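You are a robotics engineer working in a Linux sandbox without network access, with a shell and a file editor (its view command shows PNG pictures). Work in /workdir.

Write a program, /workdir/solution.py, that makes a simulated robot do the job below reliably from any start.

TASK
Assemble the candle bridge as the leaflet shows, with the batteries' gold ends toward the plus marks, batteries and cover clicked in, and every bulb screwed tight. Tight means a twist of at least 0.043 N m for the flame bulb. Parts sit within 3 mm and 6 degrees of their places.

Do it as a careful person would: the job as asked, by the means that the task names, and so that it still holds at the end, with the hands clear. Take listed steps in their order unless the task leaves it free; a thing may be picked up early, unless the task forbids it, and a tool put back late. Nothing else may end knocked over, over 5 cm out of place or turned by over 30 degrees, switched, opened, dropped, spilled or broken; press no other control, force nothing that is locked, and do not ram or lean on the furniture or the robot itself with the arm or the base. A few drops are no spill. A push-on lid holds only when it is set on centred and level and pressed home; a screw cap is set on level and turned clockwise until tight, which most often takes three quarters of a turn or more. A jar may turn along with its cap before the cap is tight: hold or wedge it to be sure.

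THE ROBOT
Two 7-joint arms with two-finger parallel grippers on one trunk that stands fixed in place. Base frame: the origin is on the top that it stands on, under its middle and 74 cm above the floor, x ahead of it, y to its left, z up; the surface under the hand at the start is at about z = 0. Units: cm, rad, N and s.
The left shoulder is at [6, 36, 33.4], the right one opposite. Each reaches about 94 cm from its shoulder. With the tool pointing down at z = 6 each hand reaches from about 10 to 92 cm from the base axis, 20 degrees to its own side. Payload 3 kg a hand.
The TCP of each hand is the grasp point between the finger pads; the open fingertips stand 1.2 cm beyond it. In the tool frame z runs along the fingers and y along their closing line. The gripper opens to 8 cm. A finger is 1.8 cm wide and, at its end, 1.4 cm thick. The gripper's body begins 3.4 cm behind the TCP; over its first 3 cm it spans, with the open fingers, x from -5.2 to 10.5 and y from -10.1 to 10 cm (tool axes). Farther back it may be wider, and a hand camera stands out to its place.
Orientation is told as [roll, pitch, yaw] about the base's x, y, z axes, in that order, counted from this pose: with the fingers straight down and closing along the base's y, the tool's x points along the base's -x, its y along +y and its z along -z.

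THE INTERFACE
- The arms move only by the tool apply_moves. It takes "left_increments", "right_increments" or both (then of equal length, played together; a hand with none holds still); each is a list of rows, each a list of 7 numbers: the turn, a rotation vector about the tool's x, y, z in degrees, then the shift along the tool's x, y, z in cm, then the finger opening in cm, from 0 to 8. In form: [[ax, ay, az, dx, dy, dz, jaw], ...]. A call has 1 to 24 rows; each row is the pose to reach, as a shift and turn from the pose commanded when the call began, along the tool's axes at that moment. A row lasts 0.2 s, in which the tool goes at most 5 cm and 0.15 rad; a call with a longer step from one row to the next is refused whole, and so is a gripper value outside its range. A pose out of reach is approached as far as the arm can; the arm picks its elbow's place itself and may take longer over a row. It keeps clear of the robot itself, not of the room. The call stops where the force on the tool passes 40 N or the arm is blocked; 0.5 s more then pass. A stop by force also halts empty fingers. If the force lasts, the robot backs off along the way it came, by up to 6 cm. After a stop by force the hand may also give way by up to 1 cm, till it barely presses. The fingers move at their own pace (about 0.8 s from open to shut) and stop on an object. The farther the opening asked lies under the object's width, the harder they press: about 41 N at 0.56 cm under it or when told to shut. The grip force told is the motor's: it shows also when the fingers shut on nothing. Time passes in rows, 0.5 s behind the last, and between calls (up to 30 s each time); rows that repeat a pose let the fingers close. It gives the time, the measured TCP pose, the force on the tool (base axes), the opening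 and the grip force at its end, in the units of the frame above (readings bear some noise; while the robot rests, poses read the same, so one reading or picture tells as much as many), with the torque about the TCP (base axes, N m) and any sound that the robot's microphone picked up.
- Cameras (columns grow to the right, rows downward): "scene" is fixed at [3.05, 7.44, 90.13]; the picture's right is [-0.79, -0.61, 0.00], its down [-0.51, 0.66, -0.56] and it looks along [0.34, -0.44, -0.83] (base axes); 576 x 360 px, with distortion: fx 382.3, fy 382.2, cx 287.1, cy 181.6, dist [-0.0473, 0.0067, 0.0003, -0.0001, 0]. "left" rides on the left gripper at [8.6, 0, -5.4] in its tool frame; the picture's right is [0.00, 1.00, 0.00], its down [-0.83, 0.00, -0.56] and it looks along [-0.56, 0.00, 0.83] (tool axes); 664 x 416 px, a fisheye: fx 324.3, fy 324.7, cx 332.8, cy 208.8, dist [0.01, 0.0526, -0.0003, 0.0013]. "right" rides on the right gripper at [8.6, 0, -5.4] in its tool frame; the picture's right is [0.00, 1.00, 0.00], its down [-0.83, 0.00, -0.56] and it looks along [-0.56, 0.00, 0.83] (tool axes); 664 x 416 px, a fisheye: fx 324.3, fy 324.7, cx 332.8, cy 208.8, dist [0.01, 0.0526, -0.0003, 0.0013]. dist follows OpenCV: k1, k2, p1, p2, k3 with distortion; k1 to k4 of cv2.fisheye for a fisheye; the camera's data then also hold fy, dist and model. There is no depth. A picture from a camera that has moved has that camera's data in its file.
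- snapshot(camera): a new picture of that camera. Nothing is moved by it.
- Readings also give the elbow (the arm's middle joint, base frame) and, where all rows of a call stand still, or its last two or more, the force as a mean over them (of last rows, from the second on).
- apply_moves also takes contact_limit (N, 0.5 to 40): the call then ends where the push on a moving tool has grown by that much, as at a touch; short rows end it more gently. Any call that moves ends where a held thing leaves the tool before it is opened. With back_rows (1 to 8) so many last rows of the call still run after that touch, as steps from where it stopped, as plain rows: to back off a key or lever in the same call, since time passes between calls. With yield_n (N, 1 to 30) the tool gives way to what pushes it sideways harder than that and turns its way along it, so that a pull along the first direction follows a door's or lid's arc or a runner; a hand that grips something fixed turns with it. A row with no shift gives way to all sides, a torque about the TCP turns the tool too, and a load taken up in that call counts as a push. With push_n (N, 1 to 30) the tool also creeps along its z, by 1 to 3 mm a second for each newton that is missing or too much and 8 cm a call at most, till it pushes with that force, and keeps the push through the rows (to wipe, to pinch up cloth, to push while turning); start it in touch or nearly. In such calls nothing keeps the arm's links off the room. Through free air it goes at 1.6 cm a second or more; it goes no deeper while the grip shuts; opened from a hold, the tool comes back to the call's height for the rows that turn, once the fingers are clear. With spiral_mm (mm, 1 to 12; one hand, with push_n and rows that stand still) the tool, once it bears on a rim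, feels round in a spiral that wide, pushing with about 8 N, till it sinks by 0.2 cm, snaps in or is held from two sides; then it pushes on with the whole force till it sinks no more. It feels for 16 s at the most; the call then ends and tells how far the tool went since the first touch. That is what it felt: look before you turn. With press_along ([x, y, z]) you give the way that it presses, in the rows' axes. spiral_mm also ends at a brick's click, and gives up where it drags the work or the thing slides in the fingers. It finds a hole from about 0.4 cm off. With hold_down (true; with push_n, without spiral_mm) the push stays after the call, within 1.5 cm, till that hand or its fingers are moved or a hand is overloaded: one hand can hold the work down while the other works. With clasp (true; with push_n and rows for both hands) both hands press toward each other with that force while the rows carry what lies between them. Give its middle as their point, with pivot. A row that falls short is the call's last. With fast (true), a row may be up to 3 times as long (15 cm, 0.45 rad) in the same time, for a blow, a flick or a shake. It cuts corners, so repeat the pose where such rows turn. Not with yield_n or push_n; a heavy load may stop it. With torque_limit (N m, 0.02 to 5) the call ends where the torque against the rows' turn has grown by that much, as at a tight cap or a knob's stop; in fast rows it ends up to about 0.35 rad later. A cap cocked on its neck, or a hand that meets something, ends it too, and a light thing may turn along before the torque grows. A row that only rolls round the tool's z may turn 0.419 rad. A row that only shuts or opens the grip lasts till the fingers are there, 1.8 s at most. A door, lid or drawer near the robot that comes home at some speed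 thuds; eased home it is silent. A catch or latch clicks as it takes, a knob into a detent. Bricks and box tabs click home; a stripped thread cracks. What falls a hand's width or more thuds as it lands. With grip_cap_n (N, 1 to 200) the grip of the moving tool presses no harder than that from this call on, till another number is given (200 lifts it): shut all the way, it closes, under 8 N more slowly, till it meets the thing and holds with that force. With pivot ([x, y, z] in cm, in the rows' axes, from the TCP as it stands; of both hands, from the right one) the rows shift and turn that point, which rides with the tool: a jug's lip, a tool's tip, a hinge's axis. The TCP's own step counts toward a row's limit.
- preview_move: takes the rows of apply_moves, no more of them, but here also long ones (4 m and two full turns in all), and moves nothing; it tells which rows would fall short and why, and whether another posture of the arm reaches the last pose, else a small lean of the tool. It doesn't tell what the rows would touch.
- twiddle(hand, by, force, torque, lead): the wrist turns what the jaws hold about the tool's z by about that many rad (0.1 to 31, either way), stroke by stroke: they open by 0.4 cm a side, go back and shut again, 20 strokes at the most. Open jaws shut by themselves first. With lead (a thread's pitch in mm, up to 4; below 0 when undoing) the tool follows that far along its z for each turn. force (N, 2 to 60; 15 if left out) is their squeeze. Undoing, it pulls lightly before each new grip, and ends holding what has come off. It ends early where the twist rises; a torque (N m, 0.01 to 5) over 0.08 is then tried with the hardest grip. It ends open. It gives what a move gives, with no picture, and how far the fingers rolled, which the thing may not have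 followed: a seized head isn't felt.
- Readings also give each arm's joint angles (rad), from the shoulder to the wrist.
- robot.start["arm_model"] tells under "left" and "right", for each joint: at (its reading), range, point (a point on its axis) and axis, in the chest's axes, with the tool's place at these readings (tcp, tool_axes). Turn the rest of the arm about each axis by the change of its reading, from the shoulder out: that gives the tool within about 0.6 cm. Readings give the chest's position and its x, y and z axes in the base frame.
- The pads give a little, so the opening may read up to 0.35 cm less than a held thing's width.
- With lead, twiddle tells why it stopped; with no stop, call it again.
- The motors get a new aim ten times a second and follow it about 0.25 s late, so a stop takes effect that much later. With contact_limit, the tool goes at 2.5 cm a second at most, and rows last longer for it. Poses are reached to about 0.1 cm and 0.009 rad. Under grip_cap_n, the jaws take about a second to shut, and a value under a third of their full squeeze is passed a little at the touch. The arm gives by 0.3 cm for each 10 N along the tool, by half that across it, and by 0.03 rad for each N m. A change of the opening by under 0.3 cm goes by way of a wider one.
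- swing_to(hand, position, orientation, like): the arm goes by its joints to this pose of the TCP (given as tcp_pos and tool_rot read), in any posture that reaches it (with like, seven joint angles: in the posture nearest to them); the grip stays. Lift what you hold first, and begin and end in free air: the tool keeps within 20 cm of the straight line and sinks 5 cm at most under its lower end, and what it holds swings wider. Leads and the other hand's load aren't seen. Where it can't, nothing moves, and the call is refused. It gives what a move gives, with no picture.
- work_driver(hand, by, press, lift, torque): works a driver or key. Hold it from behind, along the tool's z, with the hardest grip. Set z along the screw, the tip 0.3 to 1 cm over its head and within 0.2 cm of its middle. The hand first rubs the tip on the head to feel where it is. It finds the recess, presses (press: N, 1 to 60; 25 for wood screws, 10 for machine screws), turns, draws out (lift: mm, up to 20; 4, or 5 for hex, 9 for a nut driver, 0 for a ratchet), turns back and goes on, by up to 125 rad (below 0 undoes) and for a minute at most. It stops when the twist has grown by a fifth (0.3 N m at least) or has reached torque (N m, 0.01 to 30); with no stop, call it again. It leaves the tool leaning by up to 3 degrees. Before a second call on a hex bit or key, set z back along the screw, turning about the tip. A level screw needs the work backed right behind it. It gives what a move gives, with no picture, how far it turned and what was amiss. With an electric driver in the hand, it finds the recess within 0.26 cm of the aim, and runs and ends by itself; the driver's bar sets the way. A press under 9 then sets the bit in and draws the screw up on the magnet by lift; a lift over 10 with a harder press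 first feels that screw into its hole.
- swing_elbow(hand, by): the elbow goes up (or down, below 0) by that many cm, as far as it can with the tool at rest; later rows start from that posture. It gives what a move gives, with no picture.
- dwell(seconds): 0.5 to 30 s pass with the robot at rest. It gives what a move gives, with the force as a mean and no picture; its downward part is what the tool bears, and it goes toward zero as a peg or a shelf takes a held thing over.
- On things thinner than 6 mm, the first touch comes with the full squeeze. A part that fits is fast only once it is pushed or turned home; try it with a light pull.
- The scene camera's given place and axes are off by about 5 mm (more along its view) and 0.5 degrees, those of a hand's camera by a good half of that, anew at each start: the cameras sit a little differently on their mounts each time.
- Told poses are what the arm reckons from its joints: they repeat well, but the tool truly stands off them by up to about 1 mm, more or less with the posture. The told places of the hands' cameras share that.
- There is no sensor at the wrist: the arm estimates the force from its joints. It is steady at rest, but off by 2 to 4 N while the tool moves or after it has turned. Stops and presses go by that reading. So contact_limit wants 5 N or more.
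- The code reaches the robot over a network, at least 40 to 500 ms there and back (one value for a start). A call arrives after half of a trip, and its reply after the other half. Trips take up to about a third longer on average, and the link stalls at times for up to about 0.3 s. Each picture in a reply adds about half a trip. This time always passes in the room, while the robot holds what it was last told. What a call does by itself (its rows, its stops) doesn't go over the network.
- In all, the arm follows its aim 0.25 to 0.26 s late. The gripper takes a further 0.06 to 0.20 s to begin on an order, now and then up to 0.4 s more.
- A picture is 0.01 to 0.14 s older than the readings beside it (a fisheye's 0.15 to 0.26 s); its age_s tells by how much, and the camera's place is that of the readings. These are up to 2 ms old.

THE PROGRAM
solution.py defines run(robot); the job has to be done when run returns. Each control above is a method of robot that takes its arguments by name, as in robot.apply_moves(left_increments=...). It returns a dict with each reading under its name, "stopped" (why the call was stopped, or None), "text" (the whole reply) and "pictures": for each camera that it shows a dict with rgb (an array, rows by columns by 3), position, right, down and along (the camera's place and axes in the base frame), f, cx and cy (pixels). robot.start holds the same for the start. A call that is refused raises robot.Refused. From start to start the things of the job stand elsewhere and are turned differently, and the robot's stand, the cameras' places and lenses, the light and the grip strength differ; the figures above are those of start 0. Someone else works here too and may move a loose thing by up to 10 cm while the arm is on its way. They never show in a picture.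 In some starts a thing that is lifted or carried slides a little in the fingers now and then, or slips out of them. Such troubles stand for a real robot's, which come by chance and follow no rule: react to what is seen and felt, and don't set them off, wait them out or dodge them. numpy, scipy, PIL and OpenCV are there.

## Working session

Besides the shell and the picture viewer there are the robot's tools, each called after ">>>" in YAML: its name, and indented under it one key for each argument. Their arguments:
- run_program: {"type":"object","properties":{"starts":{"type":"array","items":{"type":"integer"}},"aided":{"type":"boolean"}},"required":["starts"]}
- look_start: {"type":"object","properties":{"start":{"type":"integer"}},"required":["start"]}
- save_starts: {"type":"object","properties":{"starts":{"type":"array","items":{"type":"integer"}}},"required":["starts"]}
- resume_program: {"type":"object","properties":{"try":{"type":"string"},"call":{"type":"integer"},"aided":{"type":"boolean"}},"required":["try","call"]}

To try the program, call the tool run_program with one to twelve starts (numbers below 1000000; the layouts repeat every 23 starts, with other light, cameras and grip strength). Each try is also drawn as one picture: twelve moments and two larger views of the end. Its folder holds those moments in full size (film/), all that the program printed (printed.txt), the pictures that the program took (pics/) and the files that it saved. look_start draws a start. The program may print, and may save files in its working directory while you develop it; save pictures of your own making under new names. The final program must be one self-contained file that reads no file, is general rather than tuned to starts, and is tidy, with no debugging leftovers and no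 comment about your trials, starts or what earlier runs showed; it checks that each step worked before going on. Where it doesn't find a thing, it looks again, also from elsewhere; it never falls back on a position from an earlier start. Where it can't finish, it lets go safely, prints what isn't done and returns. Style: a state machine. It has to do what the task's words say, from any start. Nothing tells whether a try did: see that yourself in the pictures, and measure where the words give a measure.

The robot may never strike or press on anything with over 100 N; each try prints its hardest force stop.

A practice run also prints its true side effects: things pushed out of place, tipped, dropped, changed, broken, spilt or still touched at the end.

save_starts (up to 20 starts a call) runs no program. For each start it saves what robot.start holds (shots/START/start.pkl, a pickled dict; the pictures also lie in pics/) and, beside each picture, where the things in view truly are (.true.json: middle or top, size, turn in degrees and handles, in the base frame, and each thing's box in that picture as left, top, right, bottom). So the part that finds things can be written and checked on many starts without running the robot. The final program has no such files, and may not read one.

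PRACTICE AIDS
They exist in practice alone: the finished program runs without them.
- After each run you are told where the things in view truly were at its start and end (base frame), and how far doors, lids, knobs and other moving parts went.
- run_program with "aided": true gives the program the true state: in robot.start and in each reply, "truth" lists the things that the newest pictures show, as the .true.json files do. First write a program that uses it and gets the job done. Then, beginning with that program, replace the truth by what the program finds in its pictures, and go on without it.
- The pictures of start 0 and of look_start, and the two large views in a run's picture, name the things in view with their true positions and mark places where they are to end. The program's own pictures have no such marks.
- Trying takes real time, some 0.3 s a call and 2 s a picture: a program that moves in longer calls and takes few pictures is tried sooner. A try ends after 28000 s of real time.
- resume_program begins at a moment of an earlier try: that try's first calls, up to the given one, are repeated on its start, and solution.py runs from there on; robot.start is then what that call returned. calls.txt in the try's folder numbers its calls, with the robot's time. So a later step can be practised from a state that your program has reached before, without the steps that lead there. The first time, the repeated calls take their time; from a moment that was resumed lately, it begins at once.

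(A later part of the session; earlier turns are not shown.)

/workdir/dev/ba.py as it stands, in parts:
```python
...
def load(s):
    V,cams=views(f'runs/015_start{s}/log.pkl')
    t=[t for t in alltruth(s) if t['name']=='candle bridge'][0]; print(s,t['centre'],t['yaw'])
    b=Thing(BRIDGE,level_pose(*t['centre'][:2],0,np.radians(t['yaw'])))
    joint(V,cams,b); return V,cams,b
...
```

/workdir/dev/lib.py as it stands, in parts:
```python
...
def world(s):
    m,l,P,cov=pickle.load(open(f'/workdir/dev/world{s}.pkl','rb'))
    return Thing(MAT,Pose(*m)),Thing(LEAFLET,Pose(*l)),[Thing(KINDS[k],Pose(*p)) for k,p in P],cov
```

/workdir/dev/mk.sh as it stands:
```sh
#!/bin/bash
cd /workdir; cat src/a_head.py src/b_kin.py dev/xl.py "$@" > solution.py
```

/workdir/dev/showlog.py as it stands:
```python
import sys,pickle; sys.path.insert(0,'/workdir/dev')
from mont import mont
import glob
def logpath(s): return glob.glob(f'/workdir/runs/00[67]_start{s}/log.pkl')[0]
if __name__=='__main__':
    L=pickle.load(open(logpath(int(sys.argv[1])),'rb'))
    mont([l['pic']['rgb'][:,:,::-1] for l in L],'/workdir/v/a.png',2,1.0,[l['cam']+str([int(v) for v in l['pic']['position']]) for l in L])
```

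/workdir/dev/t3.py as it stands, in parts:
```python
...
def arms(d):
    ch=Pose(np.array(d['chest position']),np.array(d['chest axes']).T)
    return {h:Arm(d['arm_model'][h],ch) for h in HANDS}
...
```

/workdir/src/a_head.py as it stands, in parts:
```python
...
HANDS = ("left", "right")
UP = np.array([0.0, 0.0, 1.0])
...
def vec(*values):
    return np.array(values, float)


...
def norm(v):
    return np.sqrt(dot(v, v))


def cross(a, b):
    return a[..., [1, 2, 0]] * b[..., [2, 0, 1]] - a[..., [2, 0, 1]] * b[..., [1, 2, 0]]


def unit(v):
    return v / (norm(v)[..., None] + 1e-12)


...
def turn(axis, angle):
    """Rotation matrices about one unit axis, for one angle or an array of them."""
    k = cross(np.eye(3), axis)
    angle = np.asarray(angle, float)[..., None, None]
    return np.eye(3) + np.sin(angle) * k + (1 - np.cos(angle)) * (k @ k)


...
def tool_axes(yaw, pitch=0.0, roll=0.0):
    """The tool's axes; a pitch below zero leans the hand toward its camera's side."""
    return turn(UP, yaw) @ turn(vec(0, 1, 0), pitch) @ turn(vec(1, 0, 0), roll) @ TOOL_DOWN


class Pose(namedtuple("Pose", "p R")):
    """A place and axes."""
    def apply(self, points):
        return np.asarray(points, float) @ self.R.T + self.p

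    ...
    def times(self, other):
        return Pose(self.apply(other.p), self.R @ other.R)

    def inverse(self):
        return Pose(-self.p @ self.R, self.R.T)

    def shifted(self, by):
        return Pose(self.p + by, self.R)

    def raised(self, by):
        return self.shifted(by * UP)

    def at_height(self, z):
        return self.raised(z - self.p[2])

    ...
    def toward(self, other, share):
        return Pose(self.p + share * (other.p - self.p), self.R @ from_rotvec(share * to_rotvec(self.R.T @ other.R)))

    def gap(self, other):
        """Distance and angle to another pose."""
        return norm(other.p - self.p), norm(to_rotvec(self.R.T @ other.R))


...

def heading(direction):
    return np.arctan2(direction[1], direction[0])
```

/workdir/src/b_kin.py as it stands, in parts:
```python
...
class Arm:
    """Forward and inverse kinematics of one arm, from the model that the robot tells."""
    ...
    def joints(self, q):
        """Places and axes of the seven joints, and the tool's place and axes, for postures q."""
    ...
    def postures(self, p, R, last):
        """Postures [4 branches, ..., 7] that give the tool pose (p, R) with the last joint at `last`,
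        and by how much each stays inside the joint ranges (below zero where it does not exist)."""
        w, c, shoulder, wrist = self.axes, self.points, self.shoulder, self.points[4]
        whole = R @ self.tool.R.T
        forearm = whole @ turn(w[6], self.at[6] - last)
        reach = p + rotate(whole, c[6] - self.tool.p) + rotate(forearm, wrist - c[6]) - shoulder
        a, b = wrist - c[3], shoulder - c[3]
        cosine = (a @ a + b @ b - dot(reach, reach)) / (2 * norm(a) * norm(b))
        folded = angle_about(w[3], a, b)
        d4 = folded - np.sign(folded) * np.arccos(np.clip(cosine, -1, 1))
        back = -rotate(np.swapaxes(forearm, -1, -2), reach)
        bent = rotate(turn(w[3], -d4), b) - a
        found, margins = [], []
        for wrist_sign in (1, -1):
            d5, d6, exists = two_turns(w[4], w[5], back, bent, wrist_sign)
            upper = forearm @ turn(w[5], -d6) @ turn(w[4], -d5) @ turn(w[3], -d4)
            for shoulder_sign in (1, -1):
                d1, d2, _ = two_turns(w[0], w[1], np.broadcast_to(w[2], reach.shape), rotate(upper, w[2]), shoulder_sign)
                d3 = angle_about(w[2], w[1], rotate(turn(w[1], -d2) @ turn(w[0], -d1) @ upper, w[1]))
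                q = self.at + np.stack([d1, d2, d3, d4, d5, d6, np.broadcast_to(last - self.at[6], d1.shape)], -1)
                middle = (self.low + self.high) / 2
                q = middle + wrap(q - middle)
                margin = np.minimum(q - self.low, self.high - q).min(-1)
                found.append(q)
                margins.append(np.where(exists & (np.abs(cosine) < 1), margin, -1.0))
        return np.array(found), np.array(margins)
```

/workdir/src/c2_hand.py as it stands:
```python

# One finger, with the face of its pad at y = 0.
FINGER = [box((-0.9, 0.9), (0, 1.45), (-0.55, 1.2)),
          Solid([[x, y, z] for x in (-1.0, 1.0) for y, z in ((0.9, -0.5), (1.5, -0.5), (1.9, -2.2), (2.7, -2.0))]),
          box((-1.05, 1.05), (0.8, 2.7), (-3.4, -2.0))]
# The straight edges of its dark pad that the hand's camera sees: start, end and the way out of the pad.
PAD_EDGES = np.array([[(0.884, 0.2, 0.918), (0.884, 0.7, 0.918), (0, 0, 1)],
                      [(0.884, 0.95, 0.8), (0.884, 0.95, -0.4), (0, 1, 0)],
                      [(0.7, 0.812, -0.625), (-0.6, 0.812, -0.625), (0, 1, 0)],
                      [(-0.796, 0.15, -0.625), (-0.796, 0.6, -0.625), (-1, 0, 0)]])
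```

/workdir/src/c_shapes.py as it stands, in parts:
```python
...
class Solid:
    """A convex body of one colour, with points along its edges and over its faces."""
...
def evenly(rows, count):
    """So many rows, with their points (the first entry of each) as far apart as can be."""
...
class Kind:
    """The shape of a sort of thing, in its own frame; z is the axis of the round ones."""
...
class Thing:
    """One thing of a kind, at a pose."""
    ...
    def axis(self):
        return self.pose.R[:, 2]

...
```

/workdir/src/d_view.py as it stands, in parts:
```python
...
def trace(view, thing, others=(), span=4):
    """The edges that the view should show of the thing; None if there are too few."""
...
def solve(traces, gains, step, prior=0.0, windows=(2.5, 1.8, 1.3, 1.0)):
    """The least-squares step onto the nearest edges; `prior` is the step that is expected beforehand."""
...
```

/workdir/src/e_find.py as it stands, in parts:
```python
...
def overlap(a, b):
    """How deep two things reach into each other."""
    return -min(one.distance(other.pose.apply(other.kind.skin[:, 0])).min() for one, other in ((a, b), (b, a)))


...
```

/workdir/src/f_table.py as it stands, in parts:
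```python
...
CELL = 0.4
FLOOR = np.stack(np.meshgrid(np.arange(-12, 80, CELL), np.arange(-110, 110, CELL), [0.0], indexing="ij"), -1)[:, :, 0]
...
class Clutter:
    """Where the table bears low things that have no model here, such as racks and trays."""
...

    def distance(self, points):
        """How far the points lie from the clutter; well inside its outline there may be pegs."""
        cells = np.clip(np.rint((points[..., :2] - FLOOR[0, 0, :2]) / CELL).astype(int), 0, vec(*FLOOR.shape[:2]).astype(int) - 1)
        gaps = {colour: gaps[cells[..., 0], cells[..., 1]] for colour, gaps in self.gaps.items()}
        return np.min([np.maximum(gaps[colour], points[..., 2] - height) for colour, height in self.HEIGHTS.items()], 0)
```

View /workdir/v/a.png

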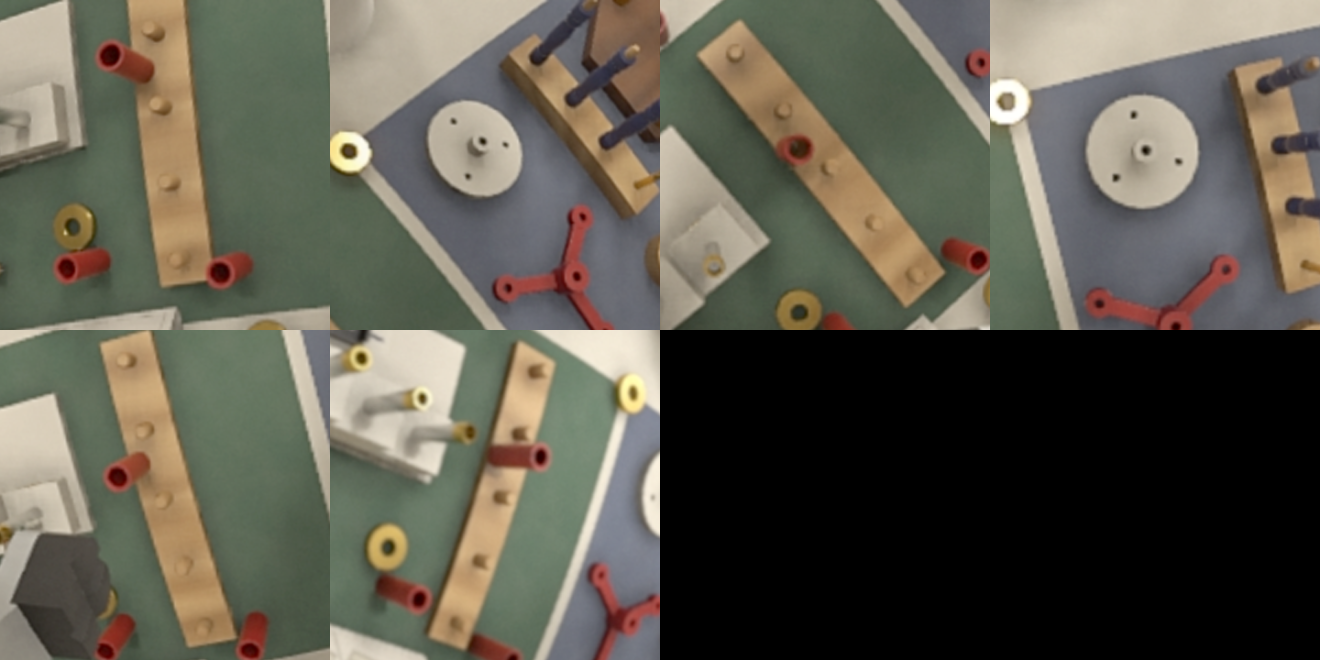

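```bash
cd /workdir; python - <<'E'
import re
p='src/b_kin.py'; s=open(p).read()
s=s.replace('''                margin = np.minimum(q - self.low, self.high - q).min(-1)
                found.append(q)
                margins.append(np.where(exists & (np.abs(cosine) < 1), margin, -1.0))
        return np.array(found), np.array(margins)''','''                found.append(q)
                valid.append(exists & (np.abs(cosine) < 1))
        return np.array(found), np.array(valid)

    def strain(self, q):
        """How awkward the postures are; endless for those at a joint's end or with the elbow straight."""
        margin = np.minimum(np.minimum(q - self.low, self.high - q).min(-1), q[..., 3] - 0.55)
        cost = q ** 2 @ vec(0.03, 0, 0.25, 0, 0.25, 0, 0) + 6 * np.maximum(0.4 - margin, 0) ** 2
        return np.where(margin > 0.03, cost, np.inf)

    def follow(self, q, poses):
        """The postures [pose, start, 7] that the arm takes from the starts q along the poses, moving its
        joints as little as it can, and for each start whether it gets through."""
        track, through = [], np.ones(len(q), bool)
        for pose in poses:
            for _ in range(2):
                places, axes, p, R = self.joints(q)
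                jacobian = np.concatenate([cross(axes, p[:, None] - places) / 30, axes], -1)
                error = np.hstack([(pose.p - p) / 30, cross(np.swapaxes(R, 1, 2), pose.R.T).sum(1) / 2])
                spread = np.swapaxes(jacobian, 1, 2) @ jacobian + 1e-4 * np.eye(6)
                q = q + (jacobian @ np.linalg.solve(spread, error[..., None]))[..., 0]
            through &= (norm(error) < 0.03) & np.isfinite(self.strain(q))
            track.append(q)
        return np.array(track), through

    def balls(self, q):
        """Middles and radii of balls that fill the arm from the elbow to the hand."""
        places, axes, p, R = self.joints(q)
        elbow, wrist, bulge = places[..., 3, :], places[..., 4, :], 6 * axes[..., 5, :]
        middles = [elbow, (elbow + wrist) / 2, wrist, wrist + bulge, wrist - bulge, p - 15 * R[..., 2], p - 22 * R[..., 2]]
        return np.stack(middles, -2), vec(8, 7, 6, 5, 5, 4.8, 5)
''').replace("found, margins = [], []","found, valid = [], []").replace("and by how much each stays inside the joint ranges (below zero where it does not exist).","and which of them exist.")
open(p,'w').write(s)
p='src/a_head.py'; s=open(p).read()
s=s.replace('''def heading(direction):''','''def line(poses, step=3.0):
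    """Poses at short steps along the straight lines through the given ones, without the first."""
    between = []
    for a, b in zip(poses, poses[1:]):
        distance, angle = a.gap(b)
        count = int(max(distance / step, angle / 0.13)) + 1
        between += [a.toward(b, (i + 1) / count) for i in range(count)]
    return between


def stacked(poses):
    return np.array([pose.p for pose in poses]), np.array([pose.R for pose in poses])


def heading(direction):''').replace('''    def at_height(self, z):''','''    def backed(self, by):
        return self.shifted(-by * self.R[:, 2])

    def rolled(self, by):
        return Pose(self.p, self.R @ turn(UP, by))

    def at_height(self, z):''')
open(p,'w').write(s)
p='src/c2_hand.py'; s=open(p).read()
s+='''# The gripper's body: the slab with its thicker middle, a block at its back, and the camera on its bar.
PALM = [Solid([[a * x, b * y, z] for a in (1, -1) for b in (1, -1)
               for x, y, z in ((1.85, 10.1, -3.4), (1.95, 10.1, -10.3), (3.15, 3.0, -10.3))], spacing=0.8),
        box((-2.7, 2.7), (-3, 3), (-10.3, -4), spacing=1.2), box((-5.2, -2.7), (-1.7, 1.7), (-8, -4.4), spacing=0.9),
        box((7.3, 10.6), (-1.5, 1.5), (-8, -4.4), spacing=0.9), box((2.7, 7.3), (-0.6, 0.6), (-10.3, -6.5), spacing=1.2)]


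def outside(solids):
    """Points all over the solids."""
    return np.concatenate([points for solid in solids for points in (solid.corners, solid.edges[:, 0], solid.skin[:, 0])])


PALM_POINTS = evenly(outside(PALM)[:, None], 700)[:, 0]
FINGER_POINTS = np.vstack([FINGER[0].corners, evenly(outside(FINGER)[:, None], 70)[:, 0]])


def finger_points(opening):
    points = FINGER_POINTS + vec(0, opening / 2, 0)
    return np.vstack([points, points * vec(1, -1, 1)])
'''
open(p,'w').write(s)
p='src/f_table.py'; s=open(p).read()
s=s[:s.index("    def distance(self, points):")]+'''    def distance(self, points, above):
        """How far the points lie from the clutter that is higher than `above`; its middle may bear pegs."""
        cells = np.clip(np.rint((points[..., :2] - FLOOR[0, 0, :2]) / CELL).astype(int), 0, np.array(FLOOR.shape[:2]) - 1)
        gaps = {colour: gaps[cells[..., 0], cells[..., 1]] for colour, gaps in self.gaps.items()}
        layers = [(gaps[colour], height) for colour, height in self.HEIGHTS.items() if height > above + 0.6]
        if above < 0.4:
            layers.append((gaps["things"] + 1.4, 3.0))
        return np.min([points[..., 2] + 9, *(np.maximum(gap, points[..., 2] - height) for gap, height in layers)], 0)
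'''
open(p,'w').write(s)
E
cat > src/g_scene.py <<'E'


# ---------------------------------------------------------------- the scene

# What the hands keep away from: the space under the leaflet, the wall, and the next workplace to the left.
BEHIND_LEAFLET = Kind("leaflet", [box((0, 20), (-21, 21), (-1, 29.7), spacing=30)])
SURROUNDINGS = Kind("surroundings", [box((36, 60), (-150, 150), (0, 150), spacing=90),
                                     box((-17, 17), (41, 110), (0, 3), spacing=90),
                                     box((-17, 17), (52, 110), (0, 16), spacing=90),
                                     box((16, 36), (50, 110), (0, 27), spacing=90)])
BASES = {"left": vec(6, 36), "right": vec(6, -36)}


class Seat:
    """Where a part is to end, in the bridge's frame. From `entry` above that the part meets the bridge,
    and `drops` are the heights above it at which the part may be let go, the best first."""

    def __init__(self, kind, place, entry, drops):
        self.kind, self.entry, self.drops = kind, entry, drops
        self.pose = Pose(vec(*place), LYING if kind is BATTERY else np.eye(3))
        self.name = f"{kind.name} at {place[0]:+.0f} cm"
        self.filled = self.done = False


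def leaflet_steps():
    """The seats in the leaflet's order; the outer posts come first, which leaves the hand most room."""
    return [*(Seat(BATTERY, (x, BOX_Y, 2.6), 1.7, (0.95, 1.85)) for x in (-2.8, 2.8)),
            Seat(COVER, (0, BOX_Y, 2.75), 2.7, (2.5, 3.1)),
            *(Seat(RING, (x, y, top - POST_LENGTH + 0.55), 7.0, (3.6, 4.6, 5.6)) for x, y, top in POSTS),
            *(Seat(SLEEVE, (x, y, top - POST_LENGTH + 4.0), 5.9, (0.6, 2.0, 3.6)) for x, y, top in POSTS),
            *(Seat(BULB, (x, y, top + 1.6), 1.0, (0.6,)) for x, y, top in POSTS)]


class Scene:
    """What is known of the things on the table."""

    def __init__(self, bridge, mat, leaflet):
        self.bridge, self.mat, self.leaflet = bridge, mat, leaflet
        self.keep_out = [Thing(BEHIND_LEAFLET, leaflet.pose), Thing(SURROUNDINGS, mat.pose)]
        self.seats = leaflet_steps()
        self.loose = []
        self.clutter = Clutter()

    def part_at(self, seat):
        return Thing(seat.kind, self.bridge.pose.times(seat.pose))

    def things(self, *but):
        """All that may hide something or be in the way, but for the given things and seats."""
        seated = [self.part_at(seat) for seat in self.seats if seat.filled and seat not in but]
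        return [thing for thing in (self.bridge, self.leaflet, *seated, *self.loose) if thing not in but]

    def on_workplace(self, places):
        local = self.mat.pose.local(places)[..., :2]
        return np.all((local > (-46, -54)) & (local < (36, 45)), -1)

    def distance(self, points, but=None, within=2.0):
        """How far the points lie from everything on the table, and from the scene camera's pole."""
        flat = points.reshape(-1, 3)
        middle = (flat.min(0) + flat.max(0)) / 2
        reach = norm(flat.max(0) - middle) + within
        gaps = np.minimum(self.clutter.distance(points, but.foot if isinstance(but, Thing) else 0), norm(points[..., :2]) - 5.3)
        for thing in (*self.things(but, self.leaflet), *self.keep_out):
            if norm(thing.pose.p - middle) < reach + thing.kind.radius:
                gaps = np.minimum(gaps, thing.distance(points, within))
        return gaps

    def clearance(self, points, but=None):
        """The least room that each row of points of a hand has, also from the table and the arms' bases."""
        z = points[..., 2]
        columns = np.min([norm(points[..., :2] - base) for base in BASES.values()], 0) - np.interp(z, (14, 16, 22, 27), (10, 8, 8, 12))
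        return np.minimum.reduce([self.distance(points, but), columns, np.where(z < 0.1, -1, z + 0.8)]).min(-1)

    def lying_on(self, part):
        """The loose parts that would be taken along if this one were lifted."""
        lifted = [Thing(part.kind, part.pose.raised(by)) for by in (0.8, 2.0)]
        return [other for other in self.loose if other is not part and norm(other.pose.p - part.pose.p) < 10
                and any(overlap(thing, other) > 0.25 for thing in lifted)]

    def free_spots(self, part, count=5):
        """Bare places near the part that both hands reach, the best first."""
        points = FLOOR[::5, ::5][self.on_workplace(FLOOR[::5, ::5])]
        room = self.distance(points + 0.5 * UP, within=9) - part.kind.radius
        radii = np.array([norm(points[:, :2] - base) for base in BASES.values()])
        cost = (0.2 * np.maximum(np.abs(radii - 53) - 20, 0).sum(0) - 0.5 * np.minimum(room, 5)
                + 0.01 * norm(points - part.pose.p) + np.where((room > 1.5) & (points[:, 0] > 8), 0, np.inf))
        spots = []
        while len(spots) < count and np.isfinite(cost.min()):
            spots.append(points[cost.argmin()])
            cost[norm(points - spots[-1]) < 7] = np.inf
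        return spots
E
cat > src/h_plan.py <<'E'


# ---------------------------------------------------------------- grips

# The tool in the part's frame, the width that the fingers close on, and how little the grip is liked.
Grip = namedtuple("Grip", "pose width cost")
LEANS = np.radians([0, 15, -15, 30, -30, 45, -45, 60, -60, 75, -75, 90, -90])


def grip_at(point, axes, on_pad, width, cost=0.0):
    """The grip that lays a point (x, z) of the pads on a point of the part."""
    return Grip(Pose(vec(*point) - axes @ vec(on_pad[0], 0, on_pad[1]), axes), width, cost)


def side_grips(along, width, cost=0.0):
    """Grips across a round part: with the pads' middle, or with their end where the table is near."""
    return [*(grip_at((0, 0, along), tool_axes(0, lean), (0, 0.3), width, cost) for lean in LEANS[:9]),
            *(grip_at((0, 0, along), tool_axes(0, lean), (0.25 * np.sign(lean), 0.75), width, cost + 0.1) for lean in LEANS[5:])]


GRIPS = {
    BATTERY: [*(grip_at((0, 0, 0), turn(vec(1, 0, 0), side * np.pi / 2), (0, 0.85), 4.95) for side in (1, -1)),
              *side_grips(0, 2.5, 0.5)],
    COVER: [*(grip_at((3.1, 0, 0.95), tool_axes(yaw), (0, 0.9), 4.0) for yaw in (0, np.pi)),
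            *(grip_at((0, 0, 0.4), tool_axes(0, lean), (0, 0.3), 4.0, 0.5) for lean in LEANS[:7])],
    RING: [grip_at((0, 0, 0.25 * abs(lean)), tool_axes(0, lean), (np.clip(-1.2 * lean, -0.55, 0.55), 0.85), 3.8, abs(lean))
           for lean in LEANS[:7]],
    SLEEVE: [*side_grips(1.9, 2.2), *side_grips(0.6, 2.2, 0.3)],
    BULB: side_grips(-0.1, 1.95),
}
GAP = 1.0
STROKE = 1.2


def alike(kind, pose):
    """All the poses in which a part would lie as it does in this one."""
    if not kind.is_round:
        return [pose, pose.rolled(np.pi)]
    poses = []
    for z in (pose.R[:, 2], -pose.R[:, 2])[:1 + (kind in (RING, SLEEVE))]:
        y = unit(cross(z, UP if abs(z[2]) < 0.7 else vec(1, 0, 0)))
        poses += [Pose(pose.p, R) for R in np.column_stack([cross(y, z), y, z]) @ turn(UP, np.arange(24) * np.pi / 12)]
    return poses


# ---------------------------------------------------------------- planning

# A hand's pose at its work, the pose in free air from which it goes straight there, and a posture for it.
Stance = namedtuple("Stance", "cost hand pose outer q")
Transfer = namedtuple("Transfer", "cost part grip pick place")
SWING_HEIGHT = 34.0


def tilt_cost(R):
    tilt = np.arccos(np.clip(-R[..., 2, 2], -1, 1))
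    return np.where(tilt < 1.2, 1.5 * tilt ** 2, np.inf)


def crowding(clearance, wanted):
    return np.where(clearance > 0.05, 2 * np.maximum(1 - clearance / wanted, 0) ** 2, np.inf)


class Planner:
    """Chooses grips, stances and routes that the arms reach and that keep clear of the scene."""

    def __init__(self, scene, arms):
        self.scene, self.arms = scene, arms
        self.shunned = []

    def shun(self, stance):
        self.shunned.append(stance)

    def is_shunned(self, stance):
        return any(stance.hand == other.hand and norm(stance.pose.p - other.pose.p) < 1.0
                   and np.trace(stance.pose.R.T @ other.pose.R) > 2.9 for other in self.shunned)

    def postures(self, hand, p, R):
        """Postures [pose, choice, 7] for the poses, and their strain."""
        arm = self.arms[hand]
        q, exists = arm.postures(p[:, None], R[:, None], np.linspace(arm.low[6], arm.high[6], 60)[1:-1])
        strain = np.where(exists, arm.strain(q), np.inf)
        return np.moveaxis(q, 0, 1).reshape(len(p), -1, 7), np.moveaxis(strain, 0, 1).reshape(len(p), -1)

    def arm_room(self, hand, q):
        middles, radii = self.arms[hand].balls(q)
        return (np.minimum(self.scene.distance(middles, within=10), middles[..., 2]) - radii).min(-1)

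    def hand_room(self, points, p, R, but=None):
        return self.scene.clearance(points @ np.swapaxes(R, 1, 2) + p[:, None], but)

    def stances(self, choices, opening, but=None, hands=HANDS):
        """The workable ones among choices of (cost, pose, outer pose), for each of the hands, the best first."""
        choices = [choice for choice in choices if np.isfinite(tilt_cost(choice[1].R))]
        if not choices:
            return []
        p, R = stacked([pose for _, pose, _ in choices])
        costs = tilt_cost(R) + [cost for cost, _, _ in choices]
        for points, wanted in ((finger_points(opening), 0.8), (PALM_POINTS, 1.5)):
            left = np.flatnonzero(np.isfinite(costs))
            if len(left):
                costs[left] += crowding(self.hand_room(points, p[left], R[left], but), wanted)
        left, found = np.flatnonzero(np.isfinite(costs)), []
        for hand in hands if len(left) else ():
            q, strain = self.postures(hand, p[left], R[left])
            q = q[np.arange(len(q)), strain.argmin(1)]
            totals = costs[left] + strain.min(1) + crowding(self.arm_room(hand, q), 2.0)
            found += [Stance(total, hand, *choices[i][1:], posture) for i, total, posture in zip(left, totals, q) if total < np.inf]
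        return sorted(found, key=lambda stance: stance.cost)

    def best(self, stances):
        """The first of the stances to which there is a way."""
        for stance in [stance for stance in stances if not self.is_shunned(stance)][:25]:
            if self.way_in(stance):
                return stance

    @staticmethod
    def picks(part, grip):
        tools = [pose.times(grip.pose) for pose in alike(part.kind, part.pose)]
        return [(0.0, tool, tool.backed(14)) for tool in tools]

    @staticmethod
    def places(kind, goals, grip):
        """`goals` lists (cost, pose of the part, height from which it comes down)."""
        return [(cost, tool, tool.raised(height)) for cost, goal, height in goals
                for tool in (pose.times(grip.pose) for pose in alike(kind, goal))]

    def transfer(self, parts, goals, hands=HANDS):
        """The best way for one hand to take one of the parts to one of the goals, or None."""
        kind = parts[0].kind

        def least_tilt(poses, grip):
            return min(tilt_cost(np.array([pose.R for pose in alike(kind, one)]) @ grip.pose.R).min() for one in poses)

        @functools.cache
        def options(number, part):
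            grip = GRIPS[kind][number]
            choices = self.picks(part, grip) if part else self.places(kind, goals, grip)
            return self.stances(choices, grip.width + GAP, part, hands)

        bounds = sorted(((grip.cost + least_tilt([part.pose], grip) + least_tilt([goal for _, goal, _ in goals], grip), number, part)
                         for number, grip in enumerate(GRIPS[kind]) for part in parts), key=lambda entry: entry[0])
        for _ in range(25):
            best = Transfer(np.inf, *[None] * 4)
            for bound, number, part in bounds:
                for hand in hands if bound < best.cost else ():
                    place, pick = (next((s for s in options(number, at) if s.hand == hand and not self.is_shunned(s)), None)
                                   if options(number, None) else None for at in (None, part))
                    grip = GRIPS[kind][number]
                    if pick and place and grip.cost + pick.cost + place.cost < best.cost:
                        best = Transfer(grip.cost + pick.cost + place.cost, part, grip, pick, place)
            if not best.part:
                return None
            barred = [stance for stance in (best.pick, best.place) if not self.way_in(stance)]
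            if not barred:
                return best
            self.shunned += barred

    def passable(self, hand, q, poses, points, room):
        """Whether the arm gets along the poses from q with that much room, and the posture it ends in."""
        if self.hand_room(points, *stacked(poses)).min() < room:
            return None
        track, through = self.arms[hand].follow(q[None], poses)
        return track[-1, 0] if through[0] and self.arm_room(hand, track).min() > 0 else None

    def way_out(self, hand, q, pose, points):
        """Poses that lead from a pose in free air to where the arm may swing, and the posture there."""
        arm = self.arms[hand]
        offset = pose.p - arm.shoulder
        bearing = np.clip(heading(offset), -1.1, 1.1)
        ring = arm.shoulder + np.clip(norm(offset[:2]), 36, 46) * vec(np.cos(bearing), np.sin(bearing), 0)
        height = max(SWING_HEIGHT, pose.p[2])
        routes = []
        for rise in (height - pose.p[2], 8, 3, 0):
            risen = pose.raised(min(rise, height - pose.p[2]))
            routes.append([pose, risen, Pose(ring, pose.R).at_height(height)])
            for lean in (0.4, 0.8):
                routes.append([pose, risen, Pose(ring, turn(unit(cross(offset, UP)), lean) @ pose.R).at_height(height)])
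        for route in routes:
            end = self.passable(hand, q, line(route), points, 0.3)
            if end is not None:
                return route, end

    def way_in(self, stance, points=PALM_POINTS):
        """Poses that lead from where the arm may swing to the stance's outer pose, and the posture to begin in."""
        q = self.passable(stance.hand, stance.q, line([stance.pose, stance.outer]), PALM_POINTS, 0.05)
        way = q is not None and self.way_out(stance.hand, q, stance.outer, points)
        return way and (way[0][::-1], way[1])

    def low_route(self, pose, q, stance, points, slack):
        """Poses that lead to the stance's outer pose without a swing, as low as there is room."""
        arm, goal = self.arms[stance.hand], stance.outer
        track, _ = arm.follow(stance.q[None], line([stance.pose, goal]))
        _, _, places, axes = arm.joints(np.linspace(q, track[-1, 0], 9)[1:-1])
        places[:, 0] = np.minimum(places[:, 0], max(pose.p[0], goal.p[0], 48))
        lowest = max(pose.p[2], goal.p[2])
        for height in np.arange(lowest, max(lowest, SWING_HEIGHT) + 1, 3.0):
            level = [step.at_height(height) for step in (pose, *map(Pose, places, axes), goal)]
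            if self.hand_room(points, *stacked(line(level))).min() > 1.5:
                end = self.passable(stance.hand, q, line([pose, *level, goal]), points, 0.3)
                end = None if end is None else self.passable(stance.hand, end, line([goal, stance.pose]), PALM_POINTS, 0)
                return [*level, goal] if end is not None and arm.strain(end) < arm.strain(stance.q) + slack else None
E
cat > dev/t22.py <<'E'
exec(open('/workdir/dev/lib.py').read())
def scene_of(s):
    d=pickle.load(open(f'/workdir/shots/{s}/start.pkl','rb')); ch=Pose(np.array(d['chest position']),np.array(d['chest axes']).T)
    A={h:Arm(d['arm_model'][h],ch) for h in HANDS}; m,l,P,cov=world(s); b=Thing(BRIDGE,Pose(*pickle.load(open(f'/workdir/dev/cal{s}.pkl','rb'))[1]))
    S=Scene(b,m,l); S.loose=P; S.clutter.covered=cov
    for c in cov: S.clutter.gaps[c]=CELL*(ndimage.distance_transform_edt(~cov[c])-ndimage.distance_transform_edt(cov[c]))
    return S,Planner(S,A)
tl=lambda st:int(np.degrees(np.arccos(-st.pose.R[2,2].clip(-1,1))))
def show(t): return '%s%.1f(%d/%d%s)'%(t.pick.hand[0],t.cost,tl(t.pick),tl(t.place),''.join(c for c,st in zip('pP',(t.pick,t.place)) if abs(st.q[4])>1.8))
if __name__=='__main__':
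  for s in map(int,sys.argv[1:]):
    S,Pl=scene_of(s); out=''; t0=time.time(); last=None
    for seat in S.seats:
        if seat.kind is not last: out+=' |'+seat.kind.name[:3]; last=seat.kind
        goal=S.part_at(seat).pose; goals=[(0.25*i,goal.raised(d),seat.entry-d+7) for i,d in enumerate(seat.drops)]
        for k in range(4):
            parts=[p for p in S.loose if p.kind is seat.kind]; free=[p for p in parts if not S.lying_on(p)]
            t=free and Pl.transfer(free,goals)
            if t and (t.cost<7 or k): break
            p=free[0] if free else S.lying_on(parts[0])[0]
            base=LYING if p.kind is BATTERY else np.eye(3); z=-(base[2]@p.kind.corners.T).min()
            g=[(0.2*i,Pose(sp+z*UP,turn(UP,y)@base),8) for i,sp in enumerate(S.free_spots(p)) for y in (np.arange(6)*np.pi/6 if p.kind in(BATTERY,COVER) else [0])]
            r=Pl.transfer([p],g); out+=' [%s>%s]'%(show(t) if t else '',show(r) if r else 'FAIL')
            if not r: break
            p.pose=r.place.pose.times(r.grip.pose.inverse())
        if t: out+=' '+(show(t) if t.cost>1.5 else t.pick.hand[0]); S.loose.remove(t.part)
        else: out+=' NONE'
        seat.filled=True
    print(s,'%.0fs'%(time.time()-t0),len(Pl.shunned),out,flush=True)
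E
export OMP_NUM_THREADS=1 OPENBLAS_NUM_THREADS=1; (python dev/t22.py 20 0 > v/o1.txt 2>&1 &  python dev/t22.py 18 5 > v/o2.txt 2>&1; wait); cat v/o1.txt v/o2.txt
```

```text
20 39s 26  |bat r [>r1.4(0/0)] [>l1.1(0/0)] [>l1.1(0/0)] [>l1.1(0/0)] NONE |cov [>r2.4(29/29)] [>r0.4(0/0)] [>r0.2(0/0)] [>r0.4(0/0)] NONE |dri r r r l [>FAIL] NONE |sle r r r l r |bul l l r l l
0 45s 59  |bat r3.3(0/45) r2.4(15/15) |cov [>FAIL] NONE |dri l r l r l |sle l r2.2(45/45) l2.5(30/60) r2.9(30/60) [>FAIL] NONE |bul r2.3(30/30) r r r r
18 50s 42  |bat [>r0.2(0/0)] [>r0.7(0/15)] [>r0.7(15/0)] [>r0.4(0/0)] NONE [>r0.4(0/0)] [>r0.4(0/0)] [>r0.5(0/30)] [>r0.5(30/0)] NONE |cov [>FAIL] NONE |dri r r2.5(29/30) r3.2(45/45) [>l1.5(15/14)] r1.8(14/15) [>r0.2(14/14)] r |sle r r r r r2.6(45/45) |bul r r r r r
5 32s 9  |bat l1.8(15/0) [>r0.0(0/0)] [>r0.0(0/0)] [>r0.0(0/0)] [>r0.0(0/0)] NONE |cov [>r0.0(0/0)] [>r1.4(0/0)] [>r0.6(0/0)] [>r1.4(0/0)] NONE |dri l r l r1.9(15/15) [>FAIL] NONE |sle l r l r r2.8(45/45) |bul l r r r r2.8(29/30)
```

```bash
cd /workdir; export OMP_NUM_THREADS=1 OPENBLAS_NUM_THREADS=1; cat > dev/t23.py <<'E'
__name__='x'; exec(open('/workdir/dev/t22.py').read())
S,Pl=scene_of(20); S.loose=[]
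def worst(pose,pts,but=None):
    P=pose.apply(pts); c=S.clearance(P[:,None],but); i=c.argmin(); return c[i].round(2),pts[i].round(1)
for k in (0,1,2):
    seat=S.seats[k]; goal=S.part_at(seat).pose
    for d in seat.drops+(2.1,):
        for g in GRIPS[seat.kind][:2]:
            for c,t,o in Pl.places(seat.kind,[(0,goal.raised(d),5)],g):
                if t.R[2,2]<-.999: print(k,d,S.bridge.pose.local(t.p).round(2),(t.R[:,0]@S.bridge.pose.R).round(0),worst(t,finger_points(g.width+GAP)),worst(t,PALM_POINTS))
    seat.filled=True
for s in (20,5):
  S,Pl=scene_of(s)
  for p in S.loose:
    if p.kind is RING:
        g=GRIPS[RING][0]; st=Pl.stances(Pl.picks(p,g),g.width+GAP,p); t=Pl.picks(p,g)[0][1]
        print(s,p.pose.p.round(1),p.axis.round(2),len(st),S.lying_on(p),worst(t,finger_points(4.8),p),worst(t,PALM_POINTS,p),st and (st[0].cost,st[0].q.round(1),bool(Pl.way_in(st[0]))))
E
python dev/t23.py
```

```text
0 0.95 [-2.8 -3.6  4.4] [ 0.  1. -0.] (np.float64(0.2), array([-0.9, -3. ,  1.2])) (np.float64(0.6), array([ 7.3,  1.5, -4.4]))
0 0.95 [-2.8 -3.6  4.4] [-0. -1.  0.] (np.float64(0.2), array([-0.9,  3. ,  1.2])) (np.float64(1.0), array([-4.4, -0.3, -4.4]))
0 1.85 [-2.8 -3.6  5.3] [ 0.  1. -0.] (np.float64(1.1), array([-0.9, -3. ,  1.2])) (np.float64(0.6), array([ 7.3,  1.5, -4.4]))
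0 1.85 [-2.8 -3.6  5.3] [-0. -1.  0.] (np.float64(1.1), array([-0.9,  3. ,  1.2])) (np.float64(1.47), array([-5.2, -1.7, -5.8]))
0 2.1 [-2.8  -3.6   5.55] [ 0.  1. -0.] (np.float64(1.35), array([-0.9, -3. ,  1.2])) (np.float64(0.6), array([ 7.3,  1.5, -4.4]))
0 2.1 [-2.8  -3.6   5.55] [-0. -1.  0.] (np.float64(1.35), array([-0.9,  3. ,  1.2])) (np.float64(1.47), array([-5.2, -1.7, -5.8]))
1 0.95 [ 2.8 -3.6  4.4] [ 0.  1. -0.] (np.float64(-0.58), array([ 0.3, -3.8,  1.2])) (np.float64(0.6), array([ 7.3, -1.5, -8. ]))
1 0.95 [ 2.8 -3.6  4.4] [-0. -1.  0.] (np.float64(-0.58), array([0.3, 3.8, 1.2])) (np.float64(1.0), array([-5.2,  1.7, -4.4]))
1 1.85 [ 2.8 -3.6  5.3] [ 0.  1. -0.] (np.float64(0.24), array([ 0.2, -3. ,  1.2])) (np.float64(0.6), array([ 7.3, -1.5, -8. ]))
1 1.85 [ 2.8 -3.6  5.3] [-0. -1.  0.] (np.float64(0.24), array([0.2, 3. , 1.2])) (np.float64(1.47), array([-5.2,  1.7, -4.4]))
1 2.1 [ 2.8  -3.6   5.55] [ 0.  1. -0.] (np.float64(0.49), array([ 0.2, -3. ,  1.2])) (np.float64(0.6), array([ 7.3, -1.5, -8. ]))
1 2.1 [ 2.8  -3.6   5.55] [-0. -1.  0.] (np.float64(0.49), array([0.2, 3. , 1.2])) (np.float64(1.47), array([-5.2,  1.7, -4.4]))
2 2.5 [ 3.1 -3.6  7.1] [-1.  0.  0.] (np.float64(0.36), array([ 1. ,  4.4, -1.1])) (np.float64(-0.02), array([ 2.4,  6.8, -6.6]))
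2 2.5 [-3.1 -3.6  7.1] [ 1. -0.  0.] (np.float64(0.36), array([ 1. , -4.4, -1.1])) (np.float64(-0.03), array([ 2.5, -6.8, -6.8]))
2 2.5 [ 3.1 -3.6  7.1] [ 1. -0.  0.] (np.float64(0.6), array([ 0.2, -4. , -0.5])) (np.float64(0.02), array([-2.4, -7.3, -6.6]))
2 2.5 [-3.1 -3.6  7.1] [-1.  0.  0.] (np.float64(0.6), array([ 0.2,  4. , -0.5])) (np.float64(-0.02), array([-2.4,  7.2, -6.9]))
2 3.1 [ 3.1 -3.6  7.7] [-1.  0.  0.] (np.float64(0.6), array([ 1. ,  4. , -0.5])) (np.float64(-0.02), array([ 2.4,  6.8, -6.6]))
2 3.1 [-3.1 -3.6  7.7] [ 1. -0.  0.] (np.float64(0.6), array([ 0.2, -4. , -0.5])) (np.float64(-0.03), array([ 2.5, -6.8, -6.8]))
2 3.1 [ 3.1 -3.6  7.7] [ 1. -0.  0.] (np.float64(0.6), array([ 0.2, -4. , -0.5])) (np.float64(0.02), array([-2.4, -7.3, -6.6]))
2 3.1 [-3.1 -3.6  7.7] [-1.  0.  0.] (np.float64(0.6), array([ 0.2,  4. , -0.5])) (np.float64(-0.02), array([-2.4,  7.2, -6.9]))
2 2.1 [ 3.1 -3.6  6.7] [-1.  0.  0.] (np.float64(0.15), array([ 1. ,  4.4, -1.1])) (np.float64(-0.02), array([ 2.4,  6.8, -6.6]))
2 2.1 [-3.1 -3.6  6.7] [ 1. -0.  0.] (np.float64(0.15), array([ 1. , -4.4, -1.1])) (np.float64(-0.03), array([ 2.5, -6.8, -6.8]))
2 2.1 [ 3.1 -3.6  6.7] [ 1. -0.  0.] (np.float64(0.21), array([-0. , -4.6, -1.3])) (np.float64(0.02), array([-2.4, -7.3, -6.6]))
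2 2.1 [-3.1 -3.6  6.7] [-1.  0.  0.] (np.float64(0.21), array([-0. ,  4.6, -1.3])) (np.float64(-0.04), array([ 2.3,  6.9, -5.9]))
20 [46.7 -1.7  0.6] [-0. -0.  1.] 6 [] (np.float64(1.02), array([-0.9,  2.4,  1.2])) (np.float64(-2.08), array([ 9.6,  0.7, -4.4])) (np.float64(1.5851856064885943), array([ 0.7,  0.6,  0. ,  2.2, -0. ,  0.3, -1.9]), True)
20 [43.7 32.2  0.6] [-0. -0.  1.] 47 [] (np.float64(1.02), array([-0.9,  2.4,  1.2])) (np.float64(1.82), array([-0.6, -8.9, -3.4])) (np.float64(0.036562852680800326), array([ 1. ,  1.2,  0. ,  0.9, -0. ,  1. ,  0.8]), True)
20 [32.  35.7  0.6] [-0. -0.  1.] 29 [] (np.float64(1.02), array([-0.9,  2.4,  1.2])) (np.float64(1.82), array([-0.6, -8.9, -3.4])) (np.float64(0.04388870623700738), array([ 1.2,  1.1,  0. ,  1.1, -0. ,  0.9, -1.9]), True)
20 [21.2 17.   0.6] [0. 0. 1.] 20 [] (np.float64(1.02), array([-0.9,  2.4,  1.2])) (np.float64(-0.93), array([-1.3, -8. , -3.4])) (np.float64(0.04791008224858848), array([ 1.2,  0.6,  0.1,  2.2, -0.1,  0.4, -2.6]), True)
20 [22.  38.8  0.6] [-0. -0.  1.] 0 [] (np.float64(-0.31), array([ 1. ,  4.4, -1.1])) (np.float64(-4.49), array([10.6, -1.5, -8. ])) []
5 [31.3 -4.7  0.6] [-0.  0.  1.] 36 [] (np.float64(1.02), array([-0.9,  3.8,  1.2])) (np.float64(1.29), array([ 9.4,  1.5, -4.4])) (np.float64(0.026673511541458958), array([ 0.9,  0.4,  0. ,  2.7, -0.1,  0.1, -1.4]), True)
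5 [ 49.6 -25.3   0.6] [0. 0. 1.] 4 [] (np.float64(1.02), array([-0.9,  2.4,  1.2])) (np.float64(-0.02), array([ 7.3,  1.5, -4.4])) (np.float64(0.012103589777440037), array([ 0.3,  0.4, -0. ,  2.5,  0. ,  0.2, -0.1]), True)
5 [23.7 -9.4  0.6] [-0.  0.  1.] 30 [] (np.float64(0.4), array([-0.9, -3.8,  1.2])) (np.float64(-0.63), array([ 1.8,  8.1, -3.4])) (np.float64(0.04127911747057367), array([ 1.2,  0.5,  0. ,  2.4, -0.1,  0.3, -2.7]), True)
5 [ 16.6 -13.9   0.6] [-0. -0.  1.] 46 [] (np.float64(1.02), array([-0.9,  2.4,  1.2])) (np.float64(2.0), array([ 1.8, 10.1, -3.4])) (np.float64(0.11350994900745716), array([ 1. ,  0.6,  0.3,  2.3, -0.5,  0.3, -3.3]), False)
5 [ 65.8 -11.1   0.6] [-0.  0.  1.] 0 [] (np.float64(1.02), array([-0.9,  2.4,  1.2])) (np.float64(-3.27), array([  1.9, -10.1,  -6.1])) []
```

```bash
cd /workdir; export OMP_NUM_THREADS=1 OPENBLAS_NUM_THREADS=1; python - <<'E'
p='src/c2_hand.py'; s=open(p).read()
a=s.index("PALM = ["); b=s.index("def outside")
s=s[:a]+'''PALM = [box((-1.95, 1.95), (-10.1, 10.1), (-10.3, -3.4), spacing=0.8),
        Solid([[a * x, b * y, z] for a in (1, -1) for b in (1, -1)
               for x, y, z in ((1.95, 5.5, -4), (2.7, 3, -4), (1.95, 7.5, -10.3), (3.15, 3, -10.3))], spacing=0.9),
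        box((-5.2, -2.7), (-1.7, 1.7), (-8, -4.4), spacing=0.9),
        box((7.3, 10.6), (-1.5, 1.5), (-8, -4.4), spacing=0.9), box((2.7, 7.3), (-0.6, 0.6), (-10.3, -6.5), spacing=1.2)]


'''+s[b:]
open(p,'w').write(s)
p='src/g_scene.py'; s=open(p).read()
s=s.replace("box((-17, 17), (41, 110), (0, 3)","box((-17, 17), (45, 110), (0, 3)")
s=s.replace("norm(points[..., :2]) - 5.3)","norm(points[..., :2]) - 3)")
s=s.replace('''        columns = np.min([norm(points[..., :2] - base) for base in BASES.values()], 0) - np.interp(z, (14, 16, 22, 27), (10, 8, 8, 12))
        return np.minimum.reduce([self.distance(points, but), columns, np.where(z < 0.1, -1, z + 0.8)]).min(-1)''','''        columns = [norm(points[..., :2] - base) - np.interp(z, (14, 16, 22, 27), (10, 8, 8, 12)) for base in BASES.values()]
        pole, table = norm(points[..., :2]) - 5.3, np.where(z < 0.1, -1, z + 0.8)
        return np.min([self.distance(points, but), *columns, pole, table], 0).min(-1)''')
open(p,'w').write(s)
E
cat > dev/t23.py <<'E'
__name__='x'; exec(open('/workdir/dev/t22.py').read())
def worst(pose,pts,but=None):
    P=pose.apply(pts); c=S.clearance(P[:,None],but); i=c.argmin(); return float(c[i].round(2)),pts[i].round(1)
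S,Pl=scene_of(20); S.seats[0].filled=True
seat=S.seats[1]; goal=S.part_at(seat).pose; g=GRIPS[BATTERY][0]
goals=[(0.25*i,goal.raised(d),seat.entry-d+7) for i,d in enumerate(seat.drops)]
for g in GRIPS[BATTERY][:2]:
  for st in Pl.stances(Pl.places(BATTERY,goals,g),g.width+GAP)[:4]: print(st.cost,st.hand,tl(st),st.q.round(1),bool(Pl.way_in(st)))
  for p in S.loose:
    if p.kind is BATTERY:
      print(p.pose.p)
      for st in Pl.stances(Pl.picks(p,g),g.width+GAP,p)[:3]: print('   ',st.cost,st.hand,tl(st),st.q.round(1),bool(Pl.way_in(st)))
S,Pl=scene_of(5); p=[p for p in S.loose if p.kind is RING and p.pose.p[0]>60][0]; print(S.mat.pose.local(p.pose.p),S.leaflet.pose.local(p.pose.p))
for g in GRIPS[RING]:
    L=[(min(worst(t,finger_points(4.8),p)[0],worst(t,PALM_POINTS,p)[0]),t) for _,t,_ in Pl.picks(p,g)]; c,t=max(L,key=lambda x:x[0]); print(c,t.R[:,0].round(2),worst(t,finger_points(4.8),p),worst(t,PALM_POINTS,p),len(Pl.stances(Pl.picks(p,g),4.8,p)))
E
python dev/t23.py
```

```text
2.3128195018025037 left 0 [ 1.   0.3  0.   2.5 -0.   0.3 -2.2] True
2.319774274609684 right 0 [ 1.   0.3  0.   2.7 -0.   0.2 -2.1] True
2.4889797106053404 left 15 [ 1.7  0.4 -0.6  2.6 -0.2  0.1 -1.9] True
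2.6100877213608147 right 15 [ 1.8  0.4 -0.7  2.7 -0.1  0.  -1.8] False
[ 46.138 -10.55    1.3  ]
[ 55.799 -36.515   1.3  ]
    1.7483585252562493e-05 right 0 [-0.   0.5  0.   2.4 -0.   0.3  1.1] True
    0.13094829295914673 right 15 [-0.3  0.5  0.2  2.3  0.2  0.5  0.8] True
    0.43715061984625286 right 15 [ 0.5  0.5 -0.4  2.4 -0.2  0.1  1.4] True
1.5886763505663264 left 0 [ 0.9  0.3  0.1  2.5 -0.1  0.3  1. ] True
1.5956575419214911 right 0 [ 0.9  0.3  0.1  2.7 -0.1  0.2  1.1] True
1.7978280530863884 left 15 [ 1.7  0.4 -0.6  2.6 -0.1  0.1  1.2] True
1.9187812039925423 right 15 [ 1.8  0.4 -0.7  2.7 -0.2  0.   1.4] False
[ 46.138 -10.55    1.3  ]
[ 55.799 -36.515   1.3  ]
    0.001151090990225677 right 0 [-0.1  0.5  0.   2.4 -0.1  0.3 -2. ] True
    0.13226951935563183 right 15 [-0.3  0.5  0.3  2.3  0.2  0.5 -2.3] True
    0.16687188690355154 right 15 [ 0.5  0.6 -0.5  2.4 -0.1  0.1 -1.8] True
[27.925 27.455  0.57 ] [ 9.054 27.858  5.176]
-1.49 [-0.71  0.71 -0.  ] (1.02, array([-0.9,  2.4,  1.2])) (-1.49, array([ -1.6, -10.1,  -3.4])) 0
-1.16 [ 0.68 -0.68  0.26] (0.95, array([-0.9,  2.4,  1.2])) (-1.16, array([ 2. , 10.1, -3.4])) 0
-0.9 [-0.68  0.68 -0.26] (0.95, array([0.9, 2.4, 1.2])) (-0.9, array([ -1.6, -10.1,  -3.4])) 0
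-0.41 [ 0.43 -0.75  0.5 ] (1.02, array([-0.9,  2.4,  1.2])) (-0.41, array([  2. , -10.1,  -4.6])) 0
-0.2 [-0.61  0.61 -0.5 ] (1.02, array([0.9, 2.4, 1.2])) (-0.2, array([ -1.6, -10.1,  -3.4])) 0
-0.27 [ 0.35 -0.61  0.71] (1.07, array([-0.9,  2.4,  1.2])) (-0.27, array([-0.2, 10.1, -5. ])) 0
-1.0 [-0.35  0.61 -0.71] (1.07, array([0.9, 2.4, 1.2])) (-1.0, array([10.6, -1.5, -8. ])) 0
```

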